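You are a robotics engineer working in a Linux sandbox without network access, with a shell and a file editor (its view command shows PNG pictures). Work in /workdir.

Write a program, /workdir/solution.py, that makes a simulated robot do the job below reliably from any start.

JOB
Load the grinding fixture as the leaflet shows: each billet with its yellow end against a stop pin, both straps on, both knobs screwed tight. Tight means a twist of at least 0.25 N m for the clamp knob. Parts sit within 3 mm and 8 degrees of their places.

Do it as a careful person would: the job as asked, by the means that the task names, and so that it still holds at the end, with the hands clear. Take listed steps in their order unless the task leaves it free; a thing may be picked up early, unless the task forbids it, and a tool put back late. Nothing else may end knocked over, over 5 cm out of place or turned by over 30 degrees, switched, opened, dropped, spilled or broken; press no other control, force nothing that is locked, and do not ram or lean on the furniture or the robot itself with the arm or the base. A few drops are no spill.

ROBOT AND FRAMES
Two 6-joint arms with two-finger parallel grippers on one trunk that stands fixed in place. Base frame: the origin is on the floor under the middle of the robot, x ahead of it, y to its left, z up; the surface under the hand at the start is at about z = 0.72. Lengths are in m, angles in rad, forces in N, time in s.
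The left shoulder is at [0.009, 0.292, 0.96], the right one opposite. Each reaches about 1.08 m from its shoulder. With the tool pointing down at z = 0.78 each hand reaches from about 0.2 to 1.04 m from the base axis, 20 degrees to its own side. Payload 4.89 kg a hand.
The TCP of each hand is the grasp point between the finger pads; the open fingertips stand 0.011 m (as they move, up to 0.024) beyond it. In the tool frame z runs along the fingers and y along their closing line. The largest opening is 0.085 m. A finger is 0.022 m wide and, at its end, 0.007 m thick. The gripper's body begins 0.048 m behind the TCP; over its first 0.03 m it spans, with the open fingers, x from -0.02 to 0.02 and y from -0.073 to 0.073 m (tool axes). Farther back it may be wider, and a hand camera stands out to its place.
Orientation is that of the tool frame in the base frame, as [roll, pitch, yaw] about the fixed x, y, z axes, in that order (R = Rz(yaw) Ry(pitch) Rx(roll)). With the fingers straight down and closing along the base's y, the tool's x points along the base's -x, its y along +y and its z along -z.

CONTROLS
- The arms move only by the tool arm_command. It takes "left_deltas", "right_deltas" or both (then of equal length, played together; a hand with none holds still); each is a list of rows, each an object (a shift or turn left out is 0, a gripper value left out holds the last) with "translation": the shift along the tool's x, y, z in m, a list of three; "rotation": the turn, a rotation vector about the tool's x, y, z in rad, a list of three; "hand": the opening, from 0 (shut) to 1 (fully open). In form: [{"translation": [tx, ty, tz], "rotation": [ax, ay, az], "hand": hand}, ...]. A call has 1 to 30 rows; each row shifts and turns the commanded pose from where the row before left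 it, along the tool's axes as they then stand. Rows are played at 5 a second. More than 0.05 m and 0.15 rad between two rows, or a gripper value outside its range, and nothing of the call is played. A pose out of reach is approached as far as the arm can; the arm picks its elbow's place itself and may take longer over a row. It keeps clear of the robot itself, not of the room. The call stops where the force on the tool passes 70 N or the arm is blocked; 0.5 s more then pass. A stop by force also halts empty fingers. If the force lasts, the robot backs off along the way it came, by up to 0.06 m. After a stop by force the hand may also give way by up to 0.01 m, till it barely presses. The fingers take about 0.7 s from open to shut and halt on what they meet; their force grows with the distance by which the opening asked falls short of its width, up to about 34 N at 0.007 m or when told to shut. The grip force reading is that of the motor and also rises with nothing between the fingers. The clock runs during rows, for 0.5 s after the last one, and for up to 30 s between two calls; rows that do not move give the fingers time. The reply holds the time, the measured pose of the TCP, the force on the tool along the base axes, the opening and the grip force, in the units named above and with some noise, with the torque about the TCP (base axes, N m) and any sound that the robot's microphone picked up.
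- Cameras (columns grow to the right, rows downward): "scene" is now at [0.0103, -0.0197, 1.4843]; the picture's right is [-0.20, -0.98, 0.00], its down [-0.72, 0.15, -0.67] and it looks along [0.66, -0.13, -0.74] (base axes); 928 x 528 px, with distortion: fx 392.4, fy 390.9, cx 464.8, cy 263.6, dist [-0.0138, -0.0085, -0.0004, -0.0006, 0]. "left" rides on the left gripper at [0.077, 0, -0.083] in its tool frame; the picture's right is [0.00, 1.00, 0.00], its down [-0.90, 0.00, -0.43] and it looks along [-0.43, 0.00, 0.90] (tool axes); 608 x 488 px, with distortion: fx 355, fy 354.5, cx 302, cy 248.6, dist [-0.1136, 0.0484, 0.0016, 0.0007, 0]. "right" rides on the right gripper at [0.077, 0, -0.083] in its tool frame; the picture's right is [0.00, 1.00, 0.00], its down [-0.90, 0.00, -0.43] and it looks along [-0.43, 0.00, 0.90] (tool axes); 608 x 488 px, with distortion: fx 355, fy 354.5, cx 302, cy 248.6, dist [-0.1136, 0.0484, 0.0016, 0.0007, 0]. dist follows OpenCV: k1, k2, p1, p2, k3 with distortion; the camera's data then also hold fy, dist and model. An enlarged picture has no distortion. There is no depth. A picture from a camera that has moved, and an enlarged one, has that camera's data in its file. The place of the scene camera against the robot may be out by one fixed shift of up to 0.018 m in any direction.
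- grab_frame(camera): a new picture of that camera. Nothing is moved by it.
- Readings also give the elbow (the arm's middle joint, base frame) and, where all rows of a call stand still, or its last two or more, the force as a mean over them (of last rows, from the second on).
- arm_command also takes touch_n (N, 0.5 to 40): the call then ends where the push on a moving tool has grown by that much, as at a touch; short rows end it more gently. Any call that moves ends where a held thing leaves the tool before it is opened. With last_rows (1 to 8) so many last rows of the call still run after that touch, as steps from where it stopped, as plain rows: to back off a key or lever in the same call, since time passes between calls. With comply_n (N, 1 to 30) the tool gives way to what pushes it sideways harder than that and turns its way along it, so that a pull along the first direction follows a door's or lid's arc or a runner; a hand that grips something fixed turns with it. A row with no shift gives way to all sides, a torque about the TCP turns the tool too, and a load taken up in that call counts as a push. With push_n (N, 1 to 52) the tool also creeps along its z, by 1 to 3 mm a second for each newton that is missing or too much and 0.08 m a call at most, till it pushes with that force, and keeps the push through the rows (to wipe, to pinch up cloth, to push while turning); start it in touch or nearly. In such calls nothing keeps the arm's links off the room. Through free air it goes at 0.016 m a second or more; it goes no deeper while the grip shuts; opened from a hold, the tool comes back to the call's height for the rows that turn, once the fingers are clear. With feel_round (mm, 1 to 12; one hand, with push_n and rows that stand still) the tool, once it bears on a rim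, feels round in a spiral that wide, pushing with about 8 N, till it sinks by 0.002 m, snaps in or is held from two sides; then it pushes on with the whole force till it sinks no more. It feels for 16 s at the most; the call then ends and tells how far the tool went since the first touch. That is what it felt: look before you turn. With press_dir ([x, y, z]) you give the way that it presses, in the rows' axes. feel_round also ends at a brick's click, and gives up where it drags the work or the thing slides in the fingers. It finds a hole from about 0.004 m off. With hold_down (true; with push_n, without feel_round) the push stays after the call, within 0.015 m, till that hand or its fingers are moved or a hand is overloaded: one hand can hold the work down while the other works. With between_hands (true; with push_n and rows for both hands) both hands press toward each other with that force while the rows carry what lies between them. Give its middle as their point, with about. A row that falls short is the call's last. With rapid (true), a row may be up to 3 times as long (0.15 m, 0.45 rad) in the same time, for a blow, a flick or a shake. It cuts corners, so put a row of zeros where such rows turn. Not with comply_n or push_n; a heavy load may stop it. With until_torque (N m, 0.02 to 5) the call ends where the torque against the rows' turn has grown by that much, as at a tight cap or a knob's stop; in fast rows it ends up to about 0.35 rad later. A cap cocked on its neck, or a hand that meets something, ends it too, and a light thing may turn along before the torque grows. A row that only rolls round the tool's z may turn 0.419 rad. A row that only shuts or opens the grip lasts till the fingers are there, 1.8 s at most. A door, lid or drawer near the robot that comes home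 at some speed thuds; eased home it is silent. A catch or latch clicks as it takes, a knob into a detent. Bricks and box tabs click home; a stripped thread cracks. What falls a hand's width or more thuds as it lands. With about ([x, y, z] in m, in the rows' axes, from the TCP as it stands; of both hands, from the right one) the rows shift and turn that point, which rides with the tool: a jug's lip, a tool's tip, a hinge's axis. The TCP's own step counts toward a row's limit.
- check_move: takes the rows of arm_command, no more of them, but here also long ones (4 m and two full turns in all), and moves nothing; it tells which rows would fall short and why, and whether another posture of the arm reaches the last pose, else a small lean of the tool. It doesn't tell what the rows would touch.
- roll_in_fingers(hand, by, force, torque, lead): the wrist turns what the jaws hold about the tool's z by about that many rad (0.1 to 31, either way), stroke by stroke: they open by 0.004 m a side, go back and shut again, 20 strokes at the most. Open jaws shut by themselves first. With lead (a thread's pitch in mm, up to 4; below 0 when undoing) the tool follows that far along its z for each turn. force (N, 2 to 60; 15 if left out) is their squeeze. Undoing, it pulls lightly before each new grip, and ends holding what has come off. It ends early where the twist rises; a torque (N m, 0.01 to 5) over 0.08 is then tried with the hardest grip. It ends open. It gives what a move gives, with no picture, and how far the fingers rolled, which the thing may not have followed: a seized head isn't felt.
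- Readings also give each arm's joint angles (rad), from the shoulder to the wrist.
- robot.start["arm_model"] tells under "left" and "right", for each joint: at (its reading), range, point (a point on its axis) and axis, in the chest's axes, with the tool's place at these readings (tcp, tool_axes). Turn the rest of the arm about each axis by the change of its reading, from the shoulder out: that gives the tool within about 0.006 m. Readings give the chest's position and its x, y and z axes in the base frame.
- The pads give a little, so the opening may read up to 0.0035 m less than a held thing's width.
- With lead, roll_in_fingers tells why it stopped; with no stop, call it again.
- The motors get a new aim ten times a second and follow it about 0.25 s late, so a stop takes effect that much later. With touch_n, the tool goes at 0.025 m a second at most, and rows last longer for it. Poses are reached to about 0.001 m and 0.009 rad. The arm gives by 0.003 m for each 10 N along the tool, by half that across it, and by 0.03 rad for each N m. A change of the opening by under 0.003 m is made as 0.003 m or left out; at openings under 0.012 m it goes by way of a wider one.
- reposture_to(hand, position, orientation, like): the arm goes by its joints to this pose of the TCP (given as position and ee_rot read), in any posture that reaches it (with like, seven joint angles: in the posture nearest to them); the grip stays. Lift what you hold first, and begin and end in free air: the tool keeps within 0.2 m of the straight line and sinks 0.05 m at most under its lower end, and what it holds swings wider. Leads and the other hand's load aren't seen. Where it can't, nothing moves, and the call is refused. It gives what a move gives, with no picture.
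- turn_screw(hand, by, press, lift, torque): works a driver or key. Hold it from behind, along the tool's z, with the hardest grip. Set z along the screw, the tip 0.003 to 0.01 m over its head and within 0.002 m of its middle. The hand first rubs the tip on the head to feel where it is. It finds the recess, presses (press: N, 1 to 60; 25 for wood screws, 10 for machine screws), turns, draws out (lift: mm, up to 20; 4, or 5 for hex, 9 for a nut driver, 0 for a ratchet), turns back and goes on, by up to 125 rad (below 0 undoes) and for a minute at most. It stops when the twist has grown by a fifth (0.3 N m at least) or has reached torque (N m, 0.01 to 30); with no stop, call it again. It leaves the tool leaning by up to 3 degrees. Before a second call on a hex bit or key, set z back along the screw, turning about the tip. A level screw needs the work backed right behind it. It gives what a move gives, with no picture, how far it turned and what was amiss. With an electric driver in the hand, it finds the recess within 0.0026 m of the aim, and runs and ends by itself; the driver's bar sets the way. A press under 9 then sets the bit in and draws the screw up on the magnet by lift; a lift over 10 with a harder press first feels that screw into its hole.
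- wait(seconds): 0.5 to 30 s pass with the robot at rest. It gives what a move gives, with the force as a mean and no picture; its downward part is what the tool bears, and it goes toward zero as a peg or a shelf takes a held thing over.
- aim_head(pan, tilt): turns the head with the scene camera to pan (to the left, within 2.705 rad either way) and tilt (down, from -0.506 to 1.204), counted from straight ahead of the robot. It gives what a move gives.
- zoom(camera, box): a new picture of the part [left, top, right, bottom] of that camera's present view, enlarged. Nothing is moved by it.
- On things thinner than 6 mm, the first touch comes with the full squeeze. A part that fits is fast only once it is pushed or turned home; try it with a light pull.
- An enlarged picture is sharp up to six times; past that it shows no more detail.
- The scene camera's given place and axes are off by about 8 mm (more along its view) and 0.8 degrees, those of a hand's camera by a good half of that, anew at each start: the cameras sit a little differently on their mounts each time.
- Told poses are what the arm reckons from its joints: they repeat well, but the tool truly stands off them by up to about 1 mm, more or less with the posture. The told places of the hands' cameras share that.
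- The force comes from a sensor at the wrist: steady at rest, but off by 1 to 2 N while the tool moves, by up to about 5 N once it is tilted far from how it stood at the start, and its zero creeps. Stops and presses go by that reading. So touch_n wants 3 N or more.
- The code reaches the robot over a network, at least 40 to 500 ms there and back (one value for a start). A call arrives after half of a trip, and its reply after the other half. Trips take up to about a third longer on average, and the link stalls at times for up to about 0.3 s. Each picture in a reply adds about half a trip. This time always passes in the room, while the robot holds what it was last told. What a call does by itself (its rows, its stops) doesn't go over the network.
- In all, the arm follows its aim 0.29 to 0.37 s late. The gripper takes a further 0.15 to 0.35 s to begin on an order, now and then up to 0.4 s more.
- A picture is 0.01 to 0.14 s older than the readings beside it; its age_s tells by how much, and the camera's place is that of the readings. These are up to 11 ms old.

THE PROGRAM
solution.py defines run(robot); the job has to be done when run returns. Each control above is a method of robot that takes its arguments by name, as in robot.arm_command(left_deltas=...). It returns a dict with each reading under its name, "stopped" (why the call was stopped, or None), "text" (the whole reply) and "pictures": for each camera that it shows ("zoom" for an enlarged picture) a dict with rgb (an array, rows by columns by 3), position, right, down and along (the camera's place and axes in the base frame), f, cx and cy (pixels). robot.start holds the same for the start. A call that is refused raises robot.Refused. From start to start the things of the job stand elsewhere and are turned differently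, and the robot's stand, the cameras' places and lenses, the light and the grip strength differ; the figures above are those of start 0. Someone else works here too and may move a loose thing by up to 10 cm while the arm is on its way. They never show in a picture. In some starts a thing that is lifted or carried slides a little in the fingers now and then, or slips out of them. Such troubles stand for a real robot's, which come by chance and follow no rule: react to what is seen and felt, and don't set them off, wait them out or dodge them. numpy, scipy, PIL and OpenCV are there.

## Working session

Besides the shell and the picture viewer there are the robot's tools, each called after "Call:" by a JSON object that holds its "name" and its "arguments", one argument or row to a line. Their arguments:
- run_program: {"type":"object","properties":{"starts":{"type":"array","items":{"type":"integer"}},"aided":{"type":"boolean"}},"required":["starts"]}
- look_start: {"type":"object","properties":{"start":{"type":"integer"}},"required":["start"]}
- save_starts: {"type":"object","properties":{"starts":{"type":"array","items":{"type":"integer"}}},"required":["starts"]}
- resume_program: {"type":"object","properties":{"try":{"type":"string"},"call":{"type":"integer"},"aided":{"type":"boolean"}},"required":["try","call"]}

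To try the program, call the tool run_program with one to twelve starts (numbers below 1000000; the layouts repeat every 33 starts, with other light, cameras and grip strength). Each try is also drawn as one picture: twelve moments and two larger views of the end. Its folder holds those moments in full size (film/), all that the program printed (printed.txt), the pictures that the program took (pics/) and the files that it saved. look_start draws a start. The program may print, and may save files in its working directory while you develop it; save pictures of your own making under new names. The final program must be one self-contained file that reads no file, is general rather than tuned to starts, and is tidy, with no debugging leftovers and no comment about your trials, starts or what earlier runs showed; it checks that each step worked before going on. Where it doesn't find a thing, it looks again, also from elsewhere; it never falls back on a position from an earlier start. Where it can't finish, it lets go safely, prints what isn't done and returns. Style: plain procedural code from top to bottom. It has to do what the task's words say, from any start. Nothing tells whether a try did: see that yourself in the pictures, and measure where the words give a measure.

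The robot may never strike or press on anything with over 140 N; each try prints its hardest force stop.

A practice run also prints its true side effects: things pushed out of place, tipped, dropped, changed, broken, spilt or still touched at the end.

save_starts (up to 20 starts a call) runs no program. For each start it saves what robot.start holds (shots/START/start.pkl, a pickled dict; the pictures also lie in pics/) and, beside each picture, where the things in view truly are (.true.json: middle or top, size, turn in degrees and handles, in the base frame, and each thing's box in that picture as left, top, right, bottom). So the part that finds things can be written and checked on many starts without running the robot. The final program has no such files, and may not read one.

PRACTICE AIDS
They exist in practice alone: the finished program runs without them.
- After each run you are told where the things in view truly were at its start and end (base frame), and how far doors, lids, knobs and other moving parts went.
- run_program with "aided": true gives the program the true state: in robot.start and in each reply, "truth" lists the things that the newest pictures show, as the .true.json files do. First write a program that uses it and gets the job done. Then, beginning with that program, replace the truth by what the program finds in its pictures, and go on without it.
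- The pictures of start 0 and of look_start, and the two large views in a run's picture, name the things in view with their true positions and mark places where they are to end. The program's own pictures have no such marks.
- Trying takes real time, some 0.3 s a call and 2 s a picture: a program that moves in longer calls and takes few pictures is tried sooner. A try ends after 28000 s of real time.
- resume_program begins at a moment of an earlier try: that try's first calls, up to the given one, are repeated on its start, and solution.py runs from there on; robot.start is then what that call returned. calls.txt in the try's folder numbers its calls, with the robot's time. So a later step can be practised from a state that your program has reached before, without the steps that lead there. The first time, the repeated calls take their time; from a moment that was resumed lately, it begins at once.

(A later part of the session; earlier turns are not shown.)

```bash
cd /workdir/dev; cat p3_arms.py; cat lib.py util.py x_collect.py
```

```text
# ---------------------------------------------------------------- reach and room

def arm_state(arm, poses):
    """For tool poses: the stretch of the arm, the roll of its last joint, and its wrist joints."""
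    side = 1 if arm == "left" else -1
    shoulder = SHOULDERS[arm]
    across, along = poses[..., :3, 0], poses[..., :3, 2]
    sixth = poses[..., :3, 3] - 0.242 * along
    out = (sixth - shoulder) @ [1, 1j, 0]
    heading = np.angle(out) + side * np.arcsin(np.minimum(0.134 / np.abs(out), 1))
    hinge = np.stack([-np.sin(heading), np.cos(heading), np.zeros_like(heading)], axis=-1)
    link = np.cross(along, hinge)
    link /= np.linalg.norm(link, axis=-1, keepdims=True)
    fifth = sixth - 0.1 * link
    fourth = fifth + side * 0.127 * hinge
    roll = np.arctan2((np.cross(across, link) * along).sum(axis=-1), -(link * across).sum(axis=-1))
    return SimpleNamespace(stretch=np.linalg.norm(fourth - shoulder, axis=-1), roll=roll,
                           wrist=np.stack([sixth, fifth, fourth], axis=-2))


def within_reach(arm, poses):
    state = arm_state(arm, poses)
    return (state.stretch < 0.808) & (state.stretch > 0.3) & (np.abs(state.roll) < 2.88)


def finger_pieces(opening):
    """Points on one finger's pad, its back, and its links, in the tool's frame."""
    half, tip = opening / 2, fingertip(opening)
    return [
        corners([-0.011, 0, 0.011], [half, half + 0.007], tip - np.array([0, 0.012, 0.025, 0.037])),
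        corners([-0.0075, 0.0075], half + np.array([0.007, 0.0135]), tip - np.r_[0.006, 0.018, 0.03]),
        corners([-0.0135, 0, 0.0135], half + np.array([0.002, 0.016, 0.03]), tip - np.r_[0.042, 0.055])]


def hand_points(opening):
    """Points on the outside of fingers, gripper and camera, in the tool's frame."""
    palm = corners([-0.02, 0, 0.02], [0.006, 0.02, 0.035, opening / 2 + 0.03], [-0.048, -0.078])
    side = np.vstack([*finger_pieces(opening), palm])
    return np.vstack([side, side * [1, -1, 1],
                      *[circle(0.04, z, 12) for z in (-0.08, -0.12, -0.16, -0.2)],
                      corners([0.067, 0.093], [-0.013, 0, 0.013], [-0.084, -0.11]),
                      corners([-0.054], [-0.02, 0, 0.02], [-0.08, -0.12])])


def room_at(poses, points, boxes):
    """For each pose, the least distance from the points, which ride with it, to the boxes."""
    placed = points @ poses[:, :3, :3].transpose(0, 2, 1) + poses[:, None, :3, 3]
    return distance_to(placed, boxes).min(axis=1)


def hand_room(arm, poses, opening, boxes):
    wrist = distance_to(arm_state(arm, poses).wrist, boxes).min(axis=1) - 0.075
    return np.minimum(room_at(poses, hand_points(opening), boxes), wrist)


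# ---------------------------------------------------------------- moving

def tool_pose(arm):
    roll, pitch, yaw = S.reply[arm + "_ee_rot"]
    return frame(S.reply[arm + "_position"], yaw, pitch, roll)


def width_of(arm):
    return S.reply[arm + "_width"]


def note(arm, reply, aim=None):
    """Keep a reply's readings, and the commanded pose where the tool has really got to it."""
    S.reply, S.aim[arm] = reply, aim
    here = tool_pose(arm)
    if aim is None or distance_between(aim, here) > 0.0012 or angle_between(aim, here) > 0.012:
        S.aim[arm] = here
    return reply["stopped"]


def path_between(arm, start, goal, step=0.04):
    """Poses on a line, drawn in where the arm is too short, turning as the last joint allows."""
    turn = wrapped(yaw_of(goal) - yaw_of(start))
    roll = arm_state(arm, goal).roll - arm_state(arm, start).roll
    turn -= 2 * np.pi * np.round((turn + roll) / (2 * np.pi))
    lean = Rotation.from_matrix((inverse(start) @ frame(yaw=-turn) @ goal)[:3, :3]).as_rotvec()
    count = int(max(distance_between(start, goal) / step,
                    (abs(turn) + np.linalg.norm(lean)) / 0.14)) + 1
    path = []
    for share in np.arange(1, count + 1) / count:
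        pose = frame(yaw=turn * share) @ start @ nudge(np.r_[0, 0, 0, lean * share])
        pose[:3, 3] = start[:3, 3] + share * (goal[:3, 3] - start[:3, 3])
        while arm_state(arm, pose).stretch > 0.812:
            pose[:2, 3] += 0.002 * (SHOULDERS[arm] - pose[:3, 3])[:2]
        path.append(pose)
    return path


def follow(arm, path, opening=None, **options):
    """Move the tool through the poses; gives the reason for a stop, or None."""
    rows = []
    for before, pose in zip([S.aim[arm]] + path, path):
        step = inverse(before) @ pose
        rows.append({"translation": step[:3, 3].tolist(),
                     "rotation": Rotation.from_matrix(step[:3, :3]).as_rotvec().tolist()})
    if opening is not None:
        rows[0]["hand"] = min(opening / FULL_OPENING, 1.0)
    for first in range(0, len(rows), 30):
        reply = S.robot.arm_command(**{arm + "_deltas": rows[first:first + 30]}, **options)
        if reply["stopped"]:
            break
    return note(arm, reply, None if reply["stopped"] or "push_n" in options else path[-1])


def go(arm, *goals, step=0.04, opening=None):
    """Move through free air, in straight lines from goal to goal."""
    path = [pose for start, goal in zip((S.aim[arm],) + goals, goals)
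            for pose in path_between(arm, start, goal, step)]
    stopped = follow(arm, path, opening)
    if stopped or distance_between(tool_pose(arm), goals[-1]) > 0.012:
        raise Trouble(f"the {arm} hand didn't get where it should ({stopped})")


def go_gently(arm, goal, touch=5.0, **options):
    """Move slowly, up to a touch; tells how far short of the goal the tool has stayed."""
    follow(arm, path_between(arm, S.aim[arm], goal, 0.004), touch_n=touch, **options)
    return distance_between(tool_pose(arm), goal)


def set_fingers(arm, opening):
    rows = [{"hand": opening / FULL_OPENING}]
    note(arm, S.robot.arm_command(**{arm + "_deltas": rows}), S.aim[arm])
    return width_of(arm)


def raised(pose, height):
    return shifted(pose, UP * max(height - pose[2, 3], 0))


def route(arm, goal, opening, boxes, load=None, room=0.012):
    """The lowest way up, across and down to the goal that keeps clear of the boxes."""
    start = S.aim[arm]
    for height in np.arange(min(start[2, 3], goal[2, 3]), 1.1, 0.01):
        ends = raised(start, height), raised(goal, height)
        path = np.array([ends[0]] + path_between(arm, *ends, 0.01))
        clear = hand_room(arm, path, opening, boxes).min()
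        if load is not None:
            clear = min(clear, room_at(path, load, boxes).min())
        if clear > room:
            break
    return ends[0], ends[1], goal


def travel(arm, goal, opening):
    """Take an empty hand to a pose over the bench."""
    boxes = solids(S.parts)
    go(arm, *route(arm, goal, max(opening, width_of(arm)), boxes, room=0.03), opening=opening)


def park(arm):
    """Take an empty hand up and aside, out of the head camera's view of the bench."""
    goal = tool_frame(PARKING[arm], np.pi)
    if distance_between(S.aim[arm], goal) > 0.01:
        if S.fixture is None:
            go(arm, raised(S.aim[arm], goal[2, 3]), goal)
        else:
            travel(arm, goal, width_of(arm))


# ---------------------------------------------------------------- looking

def look(camera, box=None):
    height, width = S.robot.start["pictures"][camera]["rgb"].shape[:2]
    box = np.clip((0, 0, width, height) if box is None else box, 0, [width, height] * 2)
    reply = S.robot.zoom(camera=camera, box=[int(edge) for edge in box])
    view = view_of(camera, reply["pictures"]["zoom"])
    if camera in ARMS:
        view.tool, view.opening = tool_pose(camera), width_of(camera)
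    return view


def look_at(points):
    """An enlarged picture, by the head camera, of the region that holds the points."""
    pixels = project(S.overview, points)
    return look("scene", np.r_[pixels.min(axis=0) - 8, pixels.max(axis=0) + 8])


def viewpoints(arm, point, distance, count):
    """Poses, as unlike as can be, from which the hand's camera looks at the point."""
    found = []
    for tilt in (0.0, -0.3, 0.3):
        for yaw in np.arange(0, 2 * np.pi, np.pi / 12):
            pose = tool_frame((0, 0, 0), yaw, tilt)
            found.append(shifted(pose, point - apply(pose, CAMERA_AT + distance * CAMERA_ALONG)))
    found = np.array(found)
    found = found[within_reach(arm, found) & (np.abs(arm_state(arm, found).roll) < 1.9)
                  & (hand_room(arm, found, FULL_OPENING, solids(S.parts)) > 0.04)]
    chosen = sorted(found, key=lambda pose: abs(arm_state(arm, pose).roll) - 9 * pose[2, 3])[:1]
    while 0 < len(chosen) < count:
        chosen.append(max(found, key=lambda pose: min(angle_between(pose, c) for c in chosen)))
    return sorted(chosen, key=lambda pose: arm_state(arm, pose).roll)


def find_fixture():
    """Find the fixture, the leaflet and the pin rack with the head camera."""
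    for pan, tilt in ((0.0, 0.85), (0.4, 0.8), (-0.4, 0.8)):
        S.reply = S.robot.aim_head(pan=pan, tilt=tilt)
        S.overview = look("scene")
        middle = at_height(S.overview, S.overview.centre, BENCH_Z)
        view = look_at(middle + corners([-0.2, 0.4], [-0.45, 0.45], [0]))
        guess = seek_fixture(view, middle + (0.08, 0, 0), 0.5, np.radians(np.arange(-177, -1, 3)))
        closer = look_at(apply(guess, FIXTURE_BOUNDS))
        pose, mount, share = fit_fixture([closer], [guess], [0.03, 0.03, 0.0005, 0.1])
        if share > 0.55:
            S.fixture, S.mount["scene"] = pose, mount
            return closer
    raise Trouble("the fixture wasn't found")


def find_neighbours():
    view = look_at(apply(S.fixture, corners([-0.4, 0.4], [0.0, 0.4], [0, 0.27])))
    S.leaflet = seek_bright_face(view, LEAFLET_FACE, S.fixture @ frame([0, 0.19, 0]),
                                 (0.16, 0.1, 0.3))
    S.rack = seek_bright_face(view, RACK_FACE, S.fixture @ frame([0.26, 0.08, 0]),
                              (0.06, 0.06, 0.0))


def calibrate(arm):
    """Measure the hand camera's place on its mount, and the fixture as this arm reckons it."""
    centre = apply(S.fixture, [0, 0.02, PLATE_TOP])
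    for distance in (0.27, 0.32, 0.36):
        views, guesses = [], []
        for pose in viewpoints(arm, centre, distance, 5):
            travel(arm, pose, FULL_OPENING)
            views.append(look(arm))
            guesses.append(seek_fixture(views[-1], centre, 0.2,
                                        yaw_of(S.fixture) + np.arange(-3, 4) * 0.02))
        if views:
            pose, mount, share = fit_fixture(views, guesses, [0.03, 0.03, 0.0005, 0.1])
            if share > 0.45:
                S.fixture_for[arm], S.mount[arm] = pose, mount
                return
    raise Trouble(f"the {arm} camera didn't make out the fixture")


def set_up():
    for arm in ARMS:
        park(arm)
    view = find_fixture()
    seeming = S.fixture
    find_neighbours()
    for arm in ARMS:
        calibrate(arm)
        park(arm)
    S.fixture = S.fixture_for["right"]
    _, S.mount["scene"], _ = fit_fixture([view], [seeming], [1e-5] * 4, S.fixture)
    find_neighbours()
import sys,glob,pickle,time; sys.path.insert(0,'/workdir/dev')
import util
for _f in sorted(glob.glob('/workdir/dev/p[0-9]*.py')): exec(compile(open(_f).read(),_f,'exec'))
np.set_printoptions(precision=4,suppress=True,linewidth=160)
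NAMES={'stop pin':PIN,'short billet':BILLET,'clamp strap':STRAP,'clamp knob':KNOB}
def true_part(t):
    k=NAMES[t['name']]; P=frame(t['centre'],np.radians(t['yaw'])+(np.pi/6 if k is KNOB else 0))
    if t['tilt']>45: P=P@frame(pitch=np.pi/2)
    return part_at(k,P)
def draw(view,parts,im=None,col=(0,255,0)):
    im=view.rgb.copy() if im is None else im
    for p in parts:
        for c in p.kind.pieces:
            pts=shown_points(p,p.kind.pieces[c]); cv2.polylines(im,[(project(view,hull_of(view,pts))*16).round().astype('i4')],True,col,1,cv2.LINE_AA,4)
    return im
def load_log(d):
    log,st=pickle.load(open(d+'/log.pkl','rb')); vars(S).update(st)
    for k,v,t,h in log:
        if v.camera in ARMS: v.tool,v.opening=h[v.camera]
    return log
def yaw_err(p,q):
    per={id(PIN):np.pi,id(BILLET):2*np.pi,id(STRAP):np.pi,id(KNOB):np.pi/3}[id(p.kind)]
    if p.kind is PIN: return 0.0
    d=yaw_of(p.pose)-yaw_of(q.pose); return np.degrees((d+per/2)%per-per/2)
import json,glob,pickle,numpy as np,cv2
def load(path):
    p=json.load(open(path.replace('.png','.json')))
    p={k:(np.array(v) if isinstance(v,list) else v) for k,v in p.items()}
    p['rgb']=cv2.imread(path)[:,:,::-1].copy()
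    return p
def save(path,rgb): cv2.imwrite(path,np.ascontiguousarray(rgb[:,:,::-1]))
def grid(ims,cols,path,scale=1.0):
    h=max(i.shape[0] for i in ims); w=max(i.shape[1] for i in ims)
    rows=-(-len(ims)//cols); out=np.zeros((rows*h,cols*w,3),np.uint8)
    for k,i in enumerate(ims):
        if i.ndim==2: i=np.dstack([i]*3)
        out[k//cols*h:k//cols*h+i.shape[0],k%cols*w:k%cols*w+i.shape[1]]=i
    if scale!=1: out=cv2.resize(out,None,fx=scale,fy=scale,interpolation=cv2.INTER_AREA)
    save(path,out)
def ray(p,u,v):
    K=np.array([[p['f'],0,p['cx']],[0,p.get('fy',p['f']),p['cy']],[0,0,1]])
    n=cv2.undistortPoints(np.array([[[u,v]]],float),K,np.array(p.get('dist',np.zeros(5)),float)).ravel()
    return n[0]*p['right']+n[1]*p['down']+p['along']
def onz(p,u,v,z):
    d=ray(p,u,v); return p['position']+d*(z-p['position'][2])/d[2]


import pickle,time
def run(robot):
    t0=time.time()
    S.robot,S.reply,S.fixture,S.parts,S.fixture_for=robot,robot.start,None,[],{}
    S.aim={arm:tool_pose(arm) for arm in ARMS}
    S.mount={c:np.zeros(6) for c in ARMS+("scene",)}
    log=[]; zoom=robot.zoom
    class R:
        def __getattr__(s,n): return getattr(robot,n)
        def zoom(s,**k):
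            r=zoom(**k); log.append((k,view_of(k['camera'],r['pictures']['zoom']),r.get('truth'),{a:(tool_pose(a),width_of(a)) for a in ARMS})); return r
    S.robot=R()
    ff=fit_fixture
    def fit(*a):
        r=ff(*a); len(a[0])>1 and print('fit',a[0][0].camera,len(a[0]),r[0][:3,3].round(4),round(yaw_of(r[0]),4),r[1].round(4),round(r[2],2)); return r
    globals()['fit_fixture']=fit
    try:
        set_up()
        print('set up',S.reply['time_s'],time.time()-t0)
        n=len(log)
        for xs in ((-0.5,0.0),(0.0,0.5)): look_at(apply(S.fixture,corners(xs,WORK_AREA[1],[0])))
        look_at(apply(S.fixture,corners(WORK_AREA[0],WORK_AREA[1],[0])))
        things=log[-1][2]
        for arm in ARMS:
            for t in things:
                c=np.array(t['centre']); p=apply(inverse(S.fixture),c)
                if (p[0]<0)!=(arm=='left'): continue
                cand=[tool_frame(c+UP*0.02,np.radians(t['yaw'])+k*np.pi+(np.pi/2 if 'billet' in t['name'] else 0),tl) for tl in (0,-0.35,0.6) for k in (0,1)]
                cand=[backed(g,0.07) for g in cand]
                cand=[g for g in cand if within_reach(arm,g) and hand_room(arm,g[None],0.056,solids([]))[0]>0.02]
                if cand:
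                    go(arm,raised(arm,S.aim[arm],0.86),raised(arm,cand[0],0.86),cand[0],opening=0.056) if S.aim[arm][2,3]<1.0 else travel(arm,cand[0],0.056)
                    look(arm)
            park(arm)
    except Trouble as e: print('trouble',e)
    pickle.dump((log,{k:v for k,v in vars(S).items() if k not in('robot','reply')}),open('log.pkl','wb'))
    print('end',S.reply['time_s'],time.time()-t0)
```

```bash
cd /workdir/dev; cat ex_lib.py; cat ex6.py ex7.py; cat t_parts.py t_hand.py; ls /workdir /workdir/runs /workdir/shots; ls /workdir/shots/0 /workdir/shots/0/pics
```

```text
import numpy as np, cv2, pickle, time
from scipy.spatial.transform import Rotation as Rot
def tool(yaw,tilt=0.0):
    return Rot.from_euler('z',yaw).as_matrix()@np.diag([1.,-1,-1])@Rot.from_euler('y',tilt).as_matrix()
class S: cmd={}
def pose(arm):
    return np.array(S.r[arm+'_position']),Rot.from_euler('xyz',S.r[arm+'_ee_rot']).as_matrix()
def rep(arm,tag=''):
    print(tag,arm,'t',S.r['time_s'],'p',S.r[arm+'_position'],'F',S.r[arm+'_ft_force'],'M',S.r[arm+'_ft_torque'],'w',S.r[arm+'_width'],S.r[arm+'_gripper_force'],(S.r['stopped'] or '')[:150],[l for l in S.r['text'].split('\n') if not l.startswith(('left','right','chest','head','time','stopped'))])
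def go(arm,p,R=None,hand=None,step=0.04,quiet=False,**kw):
    p0,R0=S.cmd.get(arm) or pose(arm); p=np.array(p,float)
    if np.linalg.norm(p0-pose(arm)[0])>0.0012 and np.linalg.norm(S.r[arm+'_ft_force'])<4: p0,R0=pose(arm)
    if R is None:R=R0
    w=Rot.from_matrix(R0.T@R).as_rotvec()
    n=int(max(np.linalg.norm(p-p0)/step,np.linalg.norm(w)/0.14))+1
    rows=[]
    for k in range(n):
        Rk=R0@Rot.from_rotvec(w*k/n).as_matrix()
        row=dict(translation=(Rk.T@(p-p0)/n).tolist(),rotation=(w/n).tolist())
        if hand is not None: row['hand']=hand
        rows.append(row)
    for k in range(0,n,30):
        S.r=S.robot.arm_command(**{arm+'_deltas':rows[k:k+30]},**kw)
        if S.r['stopped']: break
    q,Q=pose(arm)
    S.cmd[arm]=None if S.r['stopped'] or 'push_n' in kw or 'comply_n' in kw else (p,R)
    if not quiet: rep(arm,'err %s %s'%(((q-p)*1000).round(1),(Rot.from_matrix(Q@R.T).as_rotvec()*1000).round(0)))
    return S.r
def grip(arm,w):
    S.r=S.robot.arm_command(**{arm+'_deltas':[dict(hand=min(1,w/0.085))]}); rep(arm,'grip')

FO=np.array([0.77365,-0.12158,0]); FY=-2.3538
EX=np.array([np.cos(FY),np.sin(FY),0]); EY=np.array([-np.sin(FY),np.cos(FY),0]); Z=np.array([0,0,1.])
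def fx(x,y,z): return FO+EX*x+EY*y+Z*z
def truth(name,r=None,show=True):
    r=r or S.robot.grab_frame(camera='scene'); out=[]
    for t in r['truth']:
        if name in t['name']:
            out.append(t); d=np.array(t['centre'])-FO
            if show: print('   ',t['name'],t['centre'],'fix',round(d@EX,4),round(d@EY,4),'yaw',t['yaw'],'tilt',t['tilt'],{k:v for k,v in t.items() if k not in('name','centre','yaw','tilt','size','foot_top_z','box')})
    return out
def kin(s,p,R):
    b=np.array([0.06,s*0.42,0.96]); z=R[:,2]; w=p-0.242*z; d=w-b
    phi=np.arctan2(d[1],d[0])+s*np.arcsin(0.134/np.hypot(d[0],d[1]))
    n=np.array([-np.sin(phi),np.cos(phi),0]); e=np.cross(z,n); e/=np.linalg.norm(e)
    p5=w-0.1*e; p4=p5+s*0.127*n
    return np.linalg.norm(p4-b),np.arctan2(np.cross(e,-R[:,0])@z,e@-R[:,0])
def turnto(arm,p,yaw):
    p0,R0=pose(arm); y0=np.arctan2(R0[1,0],R0[0,0]); s=1 if arm=='left' else -1
    j0=kin(s,p0,tool(y0))[1]; j1=kin(s,np.array(p),tool(yaw))[1]
    d=(yaw-y0+np.pi)%(2*np.pi)-np.pi
    d=min((d,d+2*np.pi,d-2*np.pi),key=lambda d:abs(d+(j1-j0)))
    if abs(d)>2.5: go(arm,(p0+p)/2,tool(y0+d/2),quiet=True)
    go(arm,p,tool(yaw),quiet=True)
def unit(a): return np.array([np.cos(a),np.sin(a),0])
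def billet(c,yaw,lane,off=0.0):
    A='left'; c=np.array(c); ey=unit(yaw+np.pi/2)
    p=c-ey*0.0165; p[2]=0.72+0.012+0.0237
    print('kin',kin(1,p,tool(yaw-np.pi/2)))
    turnto(A,p+Z*0.10,yaw-np.pi/2); grip(A,0.055)
    S.robot.zoom(camera=A,box=[152,128,452,368])
    go(A,p+Z*0.04,quiet=True); go(A,p,touch_n=6); grip(A,0)
    go(A,p+Z*0.12,step=0.02)
    pass
    q=fx(lane+off,-0.0054-0.0165-0.004,0.74+0.012+0.0237)
    turnto(A,q+Z*0.10,FY-np.pi/2); go(A,q+Z*0.02)
    pass
    go(A,q-Z*0.005,touch_n=5,step=0.003)
    go(A,pose(A)[0]+Z*0.001)
    go(A,pose(A)[0]+EY*0.01,touch_n=6,step=0.001)
    grip(A,0.043)
    go(A,pose(A)[0]+Z*0.10,quiet=True)
    pass
def strap(c,yaw,sx,off):
    A='right'; p=np.array(c); p[2]=0.74-0.011+0.0243
    turnto(A,p+Z*0.09,yaw); grip(A,0.042)
    S.robot.zoom(camera=A,box=[152,128,452,368])
    go(A,p+Z*0.03,quiet=True); go(A,p,touch_n=6,quiet=True); grip(A,0)
    go(A,p+Z*0.09,step=0.02)
    q=fx(sx+off,0,0.8015+0.02+0.0133)
    turnto(A,q+Z*0.02,FY); go(A,q+Z*0.005)
    truth('strap',S.robot.zoom(camera=A,box=[152,230,452,470]))
    go(A,q-Z*0.045,touch_n=4,step=0.004)
    S.r=S.robot.arm_command(right_deltas=[{}]*3,push_n=10,feel_round=4); S.cmd['right']=None; rep('right','feel')
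    grip(A,0.04)
    go(A,pose(A)[0]+Z*0.08,quiet=True)
    truth('strap',S.robot.grab_frame(camera=A))
def run(robot):
    S.robot=robot; S.r=robot.start
    billet([0.87,0.063,0.736],np.radians(50),-0.034)
    billet([0.814,0.179,0.736],np.radians(-144),-0.098)
    turnto('left',[0.4,0.5,1.05],np.pi)
    grip('right',0.05)
    strap([0.561,-0.247,0],np.radians(-124+0),-0.066,0)
    strap([0.579,-0.313,0],np.radians(-129+0),0.066,0.002)
    turnto('right',[0.35,-0.45,1.05],np.pi)
    truth('',robot.zoom(camera='scene',box=[395,195,515,285]))
    robot.zoom(camera='scene',box=[415,265,465,305])
def strap(c,yaw,sx,off):
    A='right'; p=np.array(c); p[2]=0.74-0.011+0.0243
    turnto(A,p+Z*0.09,yaw); grip(A,0.042)
    go(A,p+Z*0.03,quiet=True); go(A,p,touch_n=6,quiet=True); grip(A,0)
    go(A,p+Z*0.09,step=0.02,quiet=True)
    q=fx(sx+off,0,0.8015+0.02+0.0133)
    turnto(A,q+Z*0.02,FY); go(A,q+Z*0.005,quiet=True)
    go(A,q-Z*0.045,touch_n=4,step=0.004)
    if pose(A)[0][2]>0.81:
        S.r=S.robot.arm_command(right_deltas=[{}]*3,push_n=8,feel_round=4); S.cmd['right']=None; rep('right','feel')
    grip(A,0.04)
    go(A,pose(A)[0]+Z*0.08,quiet=True)
    truth('strap',S.robot.grab_frame(camera=A))
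def knob(c,yaw,sx,off):
    A='right'; p=np.array(c); p[2]=0.746-0.013+0.0237
    turnto(A,p+Z*0.09,yaw); grip(A,0.056)
    S.robot.zoom(camera=A,box=[202,168,402,328])
    go(A,p+Z*0.03,quiet=True); go(A,p,touch_n=6,quiet=True); grip(A,0)
    go(A,p+Z*0.09,step=0.02)
    q=fx(sx+off,0,0.8015+p[2]-0.72)
    turnto(A,q+Z*0.02,FY-np.pi/2); go(A,q+Z*0.005)
    truth('knob',S.robot.zoom(camera=A,box=[182,230,422,422]))
    go(A,q-Z*0.02,touch_n=4,step=0.003)
    if off:
        S.r=S.robot.arm_command(right_deltas=[{}]*3,push_n=8,feel_round=4); S.cmd['right']=None; rep('right','feel')
    else:
        S.r=S.robot.arm_command(right_deltas=[{}]*8,push_n=6); S.cmd['right']=None; rep('right','push')
    truth('knob',S.robot.grab_frame(camera=A))
    for k in range(4):
        S.r=S.robot.roll_in_fingers(hand=A,by=6.3 if k==0 else 31,torque=0.45,lead=1.5); S.cmd[A]=None; rep(A,'roll'); print(S.r['stopped'],S.r['right_joint angles'],{k:v for k,v in S.r.items() if not k.startswith(('left','right','chest','head','text','truth','pict'))})
        truth('knob',S.robot.grab_frame(camera=A))
        if S.r['stopped']: break
    grip(A,0.06)
    go(A,pose(A)[0]+Z*0.08,quiet=True)
def run(robot):
    S.robot=robot; S.r=robot.start
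    strap([0.596,-0.252,0],np.radians(-134),0.066,0.0025)
    knob([0.631,-0.079,0],np.radians(-87+30-120),-0.066,0)
    knob([0.517,-0.192,0],np.radians(156+30),0.066,0.0025)
    turnto('right',[0.35,-0.45,1.05],np.pi)
    truth('clamp',robot.zoom(camera='scene',box=[395,195,515,285]))
exec(open('/workdir/dev/lib.py').read())
ims=[];ms=[]
for d in ['/workdir/runs/010_start6']+sorted(glob.glob('/workdir/runs/011_*')):
    log=load_log(d); i=int(sys.argv[1]); k,v,t,h=log[i]; t0=time.time()
    ps=find_parts(read_colours(v),[]); T=[true_part(x) for x in log[17][2] if x['name'] in NAMES]
    out=[]
    for q in T:
        c=[p for p in ps if p.kind is q.kind and distance_between(p.pose,q.pose)<0.02]
        if c:
            p=c[0]; ps=[x for x in ps if x is not p]; e=(p.pose-q.pose)[:3,3]*1000
            out.append('%s(%.0f,%.0f,%.0f|%.0f %.2f %.2f)'%(q.kind.name[-3:],*e,yaw_err(p,q),p.score,p.share))
        else: out.append('MISS '+q.kind.name)
    print(d[-7:],'%.1fs'%(time.time()-t0),*sorted(out),'EXTRA',[(p.kind.name,p.pose[:3,3],p.score,p.share) for p in ps])
    ims.append(draw(v,find_parts(read_colours(v),[]))); m=v.masks
    ms.append((np.dstack([m['red']+m['yellow']+.5*m['dark'],m['yellow']+.5*m['dark'],m['blue']+.5*m['dark']]).clip(0,1)*255*(0.3+0.7*v.usable[...,None])).astype('u1'))
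util.grid([i[60:460,150:780] for i in ims],3,'/tmp/a.png'); util.grid([i[60:460,150:780] for i in ms],3,'/tmp/b.png',0.8)
exec(open('/workdir/dev/lib.py').read())
ims=[];E={}
for d in ['/workdir/runs/010_start6']+sorted(glob.glob('/workdir/runs/011_*')):
    log=load_log(d); T0=[true_part(x) for x in log[17][2] if x['name'] in NAMES]; tt=0
    for i,(k,v,t,h) in enumerate(log[18:],18):
        t0=time.time(); ps=find_parts(read_colours(v),[]); tt=max(tt,time.time()-t0)
        T=[true_part(x) for x in t if x['name'] in NAMES]; aim=backed(v.tool,-0.09)
        q=min(T0+T,key=lambda q:distance_between(q.pose,aim)); bad=''
        c=[p for p in ps if p.kind is q.kind and distance_between(p.pose,q.pose)<0.01]
        if c: p=c[0]; E.setdefault(q.kind.name,[]).append([*((p.pose-q.pose)[:3,3]*1000),yaw_err(p,q),p.score,p.share])
        else: bad='MISS '+q.kind.name
        for p in ps:
            if min([distance_between(p.pose,q.pose) for q in T0+T if q.kind is p.kind])>0.006: bad+=' EXTRA %s %.2f %.2f'%(p.kind.name,p.score,p.share)
        if bad: print(d[-7:],i,bad); ims.append(draw(v,ps))
    print(d[-7:],'%.1f'%tt)
for k,e in E.items(): e=np.array(e); print(k,len(e),'mean',e.mean(0),'sd',e.std(0),'max',abs(e).max(0)[:4],'min',e.min(0)[4:])
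if ims: util.grid(ims[:12],4,'/tmp/a.png',0.7)
/workdir:
dev
pics
runs
shots
solution.py
start0

/workdir/runs:
002_start0
003_start0
004_start0
005_start0
006_start0
007_start0
008_start0
009_start0
010_start1
010_start15
010_start19
010_start2
010_start6
010_start9
011_start12
011_start13
011_start15
011_start19
011_start2
011_start4
011_start9

/workdir/shots:
0
1
10
11
12
13
14
15
16
17
18
19
2
3
4
5
6
7
8
9
/workdir/shots/0:
pics
start.pkl

/workdir/shots/0/pics:
000_left.json
000_left.png
000_left.true.json
000_right.json
000_right.png
000_right.true.json
000_scene.json
000_scene.png
000_scene.true.json
```

View /workdir/start0/pics/000_scene.png

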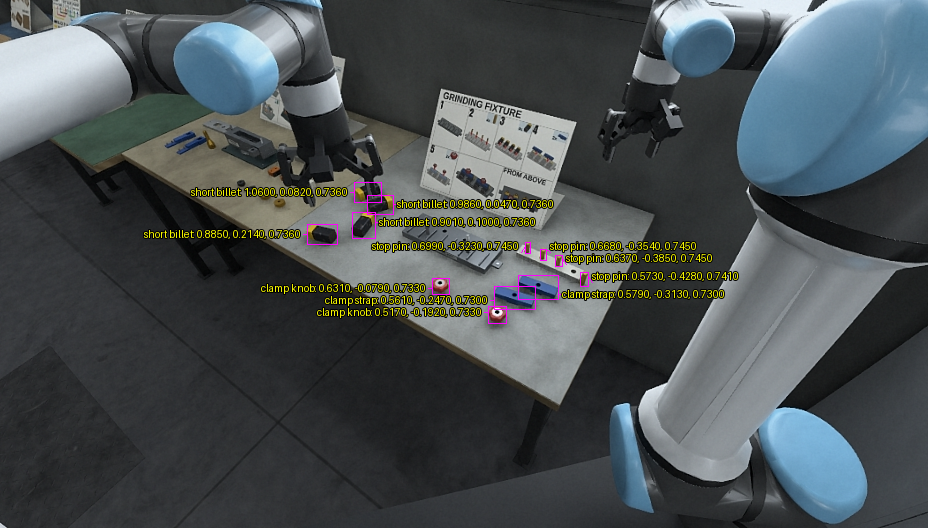

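```bash
cd /workdir/runs; ls 007_start0 009_start0; cut -c1-330 008_start0/printed.txt | head -40; echo; cut -c1-520 009_start0/printed.txt | tail -42
```

```text
007_start0:
calls.txt
film
film.png
pics
printed.txt
solution.py

009_start0:
calls.txt
film
film.png
pics
printed.txt
solution.py
kin (np.float64(0.7919475055804264), np.float64(-2.7144307922299578))
grip left t 224.8 p [0.8828, 0.053, 0.8555] F [-0.2, 0.1, -0.8] M [-0.03, -0.01, -0.01] w 0.0556 0.1  []
err [0.9 0.5 0.3] [ 1.  2. -2.] left t 228.8 p [0.8835, 0.0529, 0.756] F [-0.1, -0.1, -0.2] M [0.02, 0.0, 0.01] w 0.0556 0.1  []
grip left t 231.2 p [0.8835, 0.0527, 0.7563] F [0.2, -0.6, -0.6] M [0.1, -0.01, -0.03] w 0.0328 33.4  []
err [ 1.   0.4 -1.3] [-1.  1. -2.] left t 233.5 p [0.8836, 0.0528, 0.8744] F [0.1, 0.2, -7.0] M [-0.08, -0.07, -0.01] w 0.0328 33.1  []
err [ 0.8  0.1 -0.7] [ 4. -4.  6.] left t 241.4 p [0.7801, -0.0791, 0.795] F [-0.1, -0.8, -5.9] M [0.19, 0.06, -0.01] w 0.0328 33.8  []
err [ 0.4 -0.4  9. ] [ 1. -4.  3.] left t 243.8 p [0.7797, -0.0796, 0.7797] F [-0.5, -0.7, -6.3] M [0.11, 0.13, -0.06] w 0.0328 33.4 stopped in row 8 (left hand): the force on the tool changed by as much as was asked; the commanded pose now lies on the row's line, as far along as th []
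err [0.4 1.1 0.2] [0. 0. 0.] left t 244.8 p [0.7801, -0.0785, 0.7809] F [0.1, -0.7, -6.4] M [0.17, 0.09, -0.01] w 0.0328 33.8  []
err [-4.4  4.8  0.1] [0. 0. 0.] left t 246.9 p [0.7828, -0.0808, 0.781] F [-1.2, 0.5, -6.7] M [0.12, 0.04, -0.02] w 0.0328 33.7 stopped in row 7 (left hand): the force on the tool changed by as much as was asked; the commanded pose now lies on the row's line, as far along as th []
grip left t 248.4 p [0.7828, -0.0808, 0.7812] F [-0.3, -0.2, -1.0] M [0.04, -0.05, 0.0] w 0.0437 0.1  []
kin (np.float64(0.6678180124391211), np.float64(0.8186783589418986))
grip left t 253.6 p [0.8047, 0.1924, 0.8556] F [0.1, -1.2, -0.7] M [0.18, 0.01, 0.0] w 0.0556 0.1  []
err [ 0.7 -0.1  0.3] [ 2. -3. -3.] left t 257.6 p [0.805, 0.1922, 0.756] F [0.0, -0.3, -0.5] M [0.06, 0.0, -0.01] w 0.0556 0.0  []
grip left t 259.8 p [0.8048, 0.1923, 0.7559] F [-2.4, 1.0, 1.1] M [-0.19, -0.11, -0.07] w 0.0328 33.7  []
err [ 0.3 -0.  -0.9] [ 5. -1. -3.] left t 262.1 p [0.8046, 0.1923, 0.8748] F [0.5, -0.5, -7.0] M [0.15, 0.14, -0.02] w 0.0328 33.5  []
err [-0.3 -0.5 -0.9] [ 3. -3. -3.] left t 265.4 p [0.8241, -0.0343, 0.7948] F [0.3, 0.0, -6.1] M [0.07, 0.12, 0.0] w 0.0328 33.5  []
err [ 0.4 -0.2  5.3] [ 3. -3. -3.] left t 268.0 p [0.8248, -0.034, 0.776] F [-0.5, -0.5, -4.7] M [0.13, 0.05, 0.01] w 0.0328 32.8 stopped in row 9 (left hand): the force on the tool changed by as much as was asked; the commanded pose now lies on the row's line, as far along as th []
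err [ 0.   0.1 -0.1] [0. 0. 0.] left t 269.1 p [0.8248, -0.0339, 0.7769] F [-0.1, 0.0, -6.3] M [0.07, 0.06, 0.0] w 0.0328 34.3  []
err [-4.1  4.  -0.4] [1. 1. 0.] left t 271.4 p [0.8278, -0.037, 0.7765] F [-0.6, 1.0, -6.4] M [0.05, 0.09, 0.01] w 0.0328 33.4 stopped in row 8 (left hand): the force on the tool changed by as much as was asked; the commanded pose now lies on the row's line, as far along as th []
grip left t 273.1 p [0.8279, -0.037, 0.7767] F [0.2, 0.3, -0.8] M [-0.04, 0.04, -0.02] w 0.0437 0.1  []
grip right t 280.5 p [0.35, -0.4495, 1.043] F [0.1, 0.4, 0.0] M [-0.06, 0.02, 0.01] w 0.0504 0.0  []
grip right t 284.7 p [0.5602, -0.2468, 0.8429] F [-0.2, -0.3, 0.6] M [0.02, -0.04, 0.0] w 0.0424 0.1  []
grip right t 289.9 p [0.5604, -0.2466, 0.7531] F [0.6, 0.3, 1.2] M [-0.04, -0.02, 0.02] w 0.026 33.7  []
err [-1.   0.1 -0.3] [-2.  3. -1.] right t 291.8 p [0.56, -0.2469, 0.843] F [0.0, 0.2, -2.7] M [-0.02, -0.01, 0.0] w 0.026 34.2  []
err [-0.4 -0.1 -0.3] [3. 3. 3.] right t 295.3 p [0.8198, -0.0749, 0.8395] F [-0.9, -0.3, -2.1] M [0.05, -0.11, 0.0] w 0.026 34.1  []
    clamp strap [0.82, -0.075, 0.816] fix -0.0657 -0.0 yaw -135.0 tilt 0 {}
    clamp strap [0.579, -0.313, 0.73] fix 0.273 -0.0029 yaw -129.0 tilt 0 {}
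err [-0.2 -0.3 10.9] [1. 1. 3.] right t 298.9 p [0.82, -0.0751, 0.8007] F [-0.8, 0.2, -0.6] M [-0.02, -0.09, 0.02] w 0.026 34.0 stopped in row 13 (right hand): the force on the tool changed by as much as was asked; the commanded pose now lies on the row's line, as far along as  []
feel right t 316.4 p [0.8176, -0.0749, 0.8001] F [0.4, -7.9, 7.6] M [-0.06, -0.12, 0.02] w 0.026 33.9  ['the right tool went since the first touch: [-0.0023, 0.0001, -0.0004]']
grip right t 318.7 p [0.8176, -0.0749, 0.8001] F [-0.3, 0.5, -0.1] M [-0.05, -0.06, 0.03] w 0.0395 0.1  []
    clamp strap [0.817, -0.075, 0.777] fix -0.0636 -0.0021 yaw -133.0 tilt 0 {}
    clamp strap [0.579, -0.313, 0.73] fix 0.273 -0.0029 yaw -129.0 tilt 0 {}
grip right t 324.6 p [0.5799, -0.3138, 0.844] F [-0.4, 0.9, -0.2] M [-0.13, -0.06, 0.03] w 0.0429 0.0  []
grip right t 329.9 p [0.5788, -0.3132, 0.7536] F [0.0, 0.4, 0.6] M [-0.06, -0.01, 0.01] w 0.0 24.7  []
err [-0.1 -0.3 -0.4] [0. 0. 0.] right t 331.7 p [0.5789, -0.3133, 0.8429] F [-0.4, 0.0, 0.2] M [-0.02, -0.05, 0.01] w 0.0 24.2  []
err [ 0.3 -0.   0.4] [0. 0. 0.] right t 335.1 p [0.726, -0.1698, 0.8402] F [-0.5, 0.5, 0.0] M [-0.08, -0.06, 0.03] w 0.0 24.3  []
    clamp strap [0.817, -0.075, 0.777] fix -0.0636 -0.0021 yaw -133.0 tilt 0 {}
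    clamp strap [0.596, -0.252, 0.73] fix 0.2178 -0.0339 yaw -134.0 tilt 0 {}
err [ 0.  -0.  35.8] [0. 0. 0.] right t 337.3 p [0.7257, -0.1698, 0.8256] F [-0.1, 0.1, 1.8] M [-0.01, -0.01, 0.01] w 0.0 24.6 stopped in row 7 (right hand): the force on the tool changed by as much as was asked; the commanded pose now lies on the row's line, as far along as t []
feel right t 354.8 p [0.7295, -0.172, 0.8254] F [-0.9, 4.0, 7.8] M [-0.03, 0.0, 0.01] w 0.0 24.9  ['the right tool went since the first touch: [0.0038, -0.002, 0.0]']

    clamp knob [0.819, -0.075, 0.809] fix -0.065 -0.0007 yaw -135.0 tilt 0 {}
    clamp knob [0.517, -0.192, 0.733] fix 0.231 -0.1322 yaw 156.0 tilt 0 {}
roll right t 443.6 p [0.8194, -0.0749, 0.8313] F [0.2, -0.1, -0.4] M [0.01, 0.04, 0.0] w 0.0608 0.1  ['fingers rolled: 6.301', 'strokes: 4']
None [0.267, 0.972, 0.0, 0.927, 1.904, 1.578, 1.058] {'stopped': None, 'time_s': 443.6, 'fingers rolled': 6.301, 'strokes': 4}
    clamp knob [0.819, -0.075, 0.807] fix -0.065 -0.0007 yaw -136.0 tilt 0 {}
    clamp knob [0.517, -0.192, 0.733] fix 0.231 -0.1322 yaw 156.0 tilt 0 {}
roll right t 514.6 p [0.8192, -0.0751, 0.8273] F [-0.2, 0.2, 0.7] M [-0.03, -0.03, 0.02] w 0.0608 0.2  ['fingers rolled: 17.279', 'strokes: 7']
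None [0.265, 0.977, 0.0, 0.927, 1.904, 1.573, 2.618] {'stopped': None, 'time_s': 514.6, 'fingers rolled': 17.279, 'strokes': 7}
    clamp knob [0.819, -0.075, 0.803] fix -0.065 -0.0007 yaw -45.0 tilt 0 {}
    clamp knob [0.517, -0.192, 0.733] fix 0.231 -0.1322 yaw 156.0 tilt 0 {}
roll right t 591.3 p [0.8193, -0.075, 0.8232] F [-1.2, -0.1, 0.1] M [0.01, -0.17, 0.01] w 0.0611 0.0 the twist at the wrist rose to the torque asked for ['fingers rolled: 14.678', 'strokes: 7']
the twist at the wrist rose to the torque asked for [0.269, 0.983, 0.0, 0.93, 1.915, 1.583, 0.941] {'stopped': 'the twist at the wrist rose to the torque asked for', 'time_s': 591.3, 'fingers rolled': 14.678, 'strokes': 7}
    clamp knob [0.819, -0.075, 0.8] fix -0.065 -0.0007 yaw -175.0 tilt 0 {}
    clamp knob [0.517, -0.192, 0.733] fix 0.231 -0.1322 yaw 156.0 tilt 0 {}
grip right t 592.7 p [0.8193, -0.075, 0.8232] F [-1.2, -0.1, -0.4] M [0.0, -0.18, 0.01] w 0.0611 0.1  []
grip right t 597.9 p [0.5163, -0.1915, 0.8465] F [-0.1, 0.1, 0.3] M [0.01, -0.01, 0.01] w 0.0559 0.0  []
grip right t 603.7 p [0.5168, -0.1912, 0.7569] F [-0.7, -0.5, 0.8] M [0.11, -0.08, 0.02] w 0.0408 34.2  []
err [-0.9  0.6  0.4] [ 2. -2. -3.] right t 605.5 p [0.5161, -0.1914, 0.8471] F [0.0, 0.0, -0.9] M [0.0, 0.02, 0.0] w 0.0408 33.5  []
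err [ 0.2  0.1 -0.2] [ 1. -1. -5.] right t 608.9 p [0.7255, -0.17, 0.843] F [0.1, 0.3, -0.1] M [-0.04, 0.02, 0.0] w 0.0408 33.8  []
    clamp knob [0.819, -0.075, 0.8] fix -0.065 -0.0007 yaw -175.0 tilt 0 {}
    clamp knob [0.725, -0.171, 0.819] fix 0.0693 0.0004 yaw 105.0 tilt 0 {}
err [ 0.1  0.  20.1] [ 0. -2. -5.] right t 610.7 p [0.7254, -0.1701, 0.8383] F [-0.3, -0.1, 1.4] M [0.03, -0.05, 0.02] w 0.0408 33.4 stopped in row 4 (right hand): the force on the tool changed by as much as was asked; the commanded pose now lies on the row's line, as far along as t []
feel right t 615.3 p [0.7255, -0.1678, 0.8333] F [-0.3, -0.1, 0.7] M [0.07, -0.1, 0.02] w 0.0408 33.5 stopped in row 3 (right hand): it sank and bears again, or is held from two sides; the commanded pose is now the measured one ['the right tool went since the first touch: [0.0003, 0.0022, -0.0051]']
    clamp knob [0.819, -0.075, 0.8] fix -0.065 -0.0007 yaw -175.0 tilt 0 {}
    clamp knob [0.725, -0.168, 0.809] fix 0.0672 -0.0017 yaw 105.0 tilt 0 {}
roll right t 647.8 p [0.7258, -0.1684, 0.8318] F [-0.2, -0.6, -0.2] M [0.08, -0.01, 0.0] w 0.0608 0.0  ['fingers rolled: 6.301', 'strokes: 4']
None [0.168, 0.686, 0.0, 1.468, 2.162, 1.557, 0.969] {'stopped': None, 'time_s': 647.8, 'fingers rolled': 6.301, 'strokes': 4}
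    clamp knob [0.819, -0.075, 0.8] fix -0.065 -0.0007 yaw -175.0 tilt 0 {}
    clamp knob [0.725, -0.168, 0.807] fix 0.0672 -0.0017 yaw 104.0 tilt 0 {}
roll right t 719.3 p [0.7257, -0.1682, 0.8285] F [-0.4, 0.1, 0.4] M [-0.02, -0.06, 0.0] w 0.0608 0.0  ['fingers rolled: 17.453', 'strokes: 7']
None [0.169, 0.689, 0.0, 1.473, 2.175, 1.562, 2.709] {'stopped': None, 'time_s': 719.3, 'fingers rolled': 17.453, 'strokes': 7}
    clamp knob [0.819, -0.075, 0.8] fix -0.065 -0.0007 yaw -175.0 tilt 0 {}
    clamp knob [0.725, -0.168, 0.803] fix 0.0672 -0.0017 yaw -177.0 tilt 0 {}
roll right t 796.4 p [0.7261, -0.1682, 0.8253] F [-0.1, 0.0, 0.0] M [-0.01, -0.01, 0.0] w 0.0608 0.1 the twist at the wrist rose to the torque asked for ['fingers rolled: 14.242', 'strokes: 7']
the twist at the wrist rose to the torque asked for [0.171, 0.696, 0.0, 1.468, 2.171, 1.567, 0.812] {'stopped': 'the twist at the wrist rose to the torque asked for', 'time_s': 796.4, 'fingers rolled': 14.242, 'strokes': 7}
    clamp knob [0.819, -0.075, 0.8] fix -0.065 -0.0007 yaw -175.0 tilt 0 {}
    clamp knob [0.725, -0.168, 0.8] fix 0.0672 -0.0017 yaw 68.0 tilt 0 {}
grip right t 797.7 p [0.7261, -0.1682, 0.8253] F [0.0, -0.1, 0.3] M [0.03, 0.01, 0.01] w 0.0608 0.0  []
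    clamp strap [0.817, -0.075, 0.777] fix -0.0636 -0.0021 yaw -133.0 tilt 0 {}
    clamp strap [0.725, -0.167, 0.777] fix 0.0665 -0.0024 yaw -135.0 tilt 0 {}
    clamp knob [0.819, -0.075, 0.8] fix -0.065 -0.0007 yaw -175.0 tilt 0 {}
    clamp knob [0.725, -0.168, 0.8] fix 0.0672 -0.0017 yaw 68.0 tilt 0 {}
```

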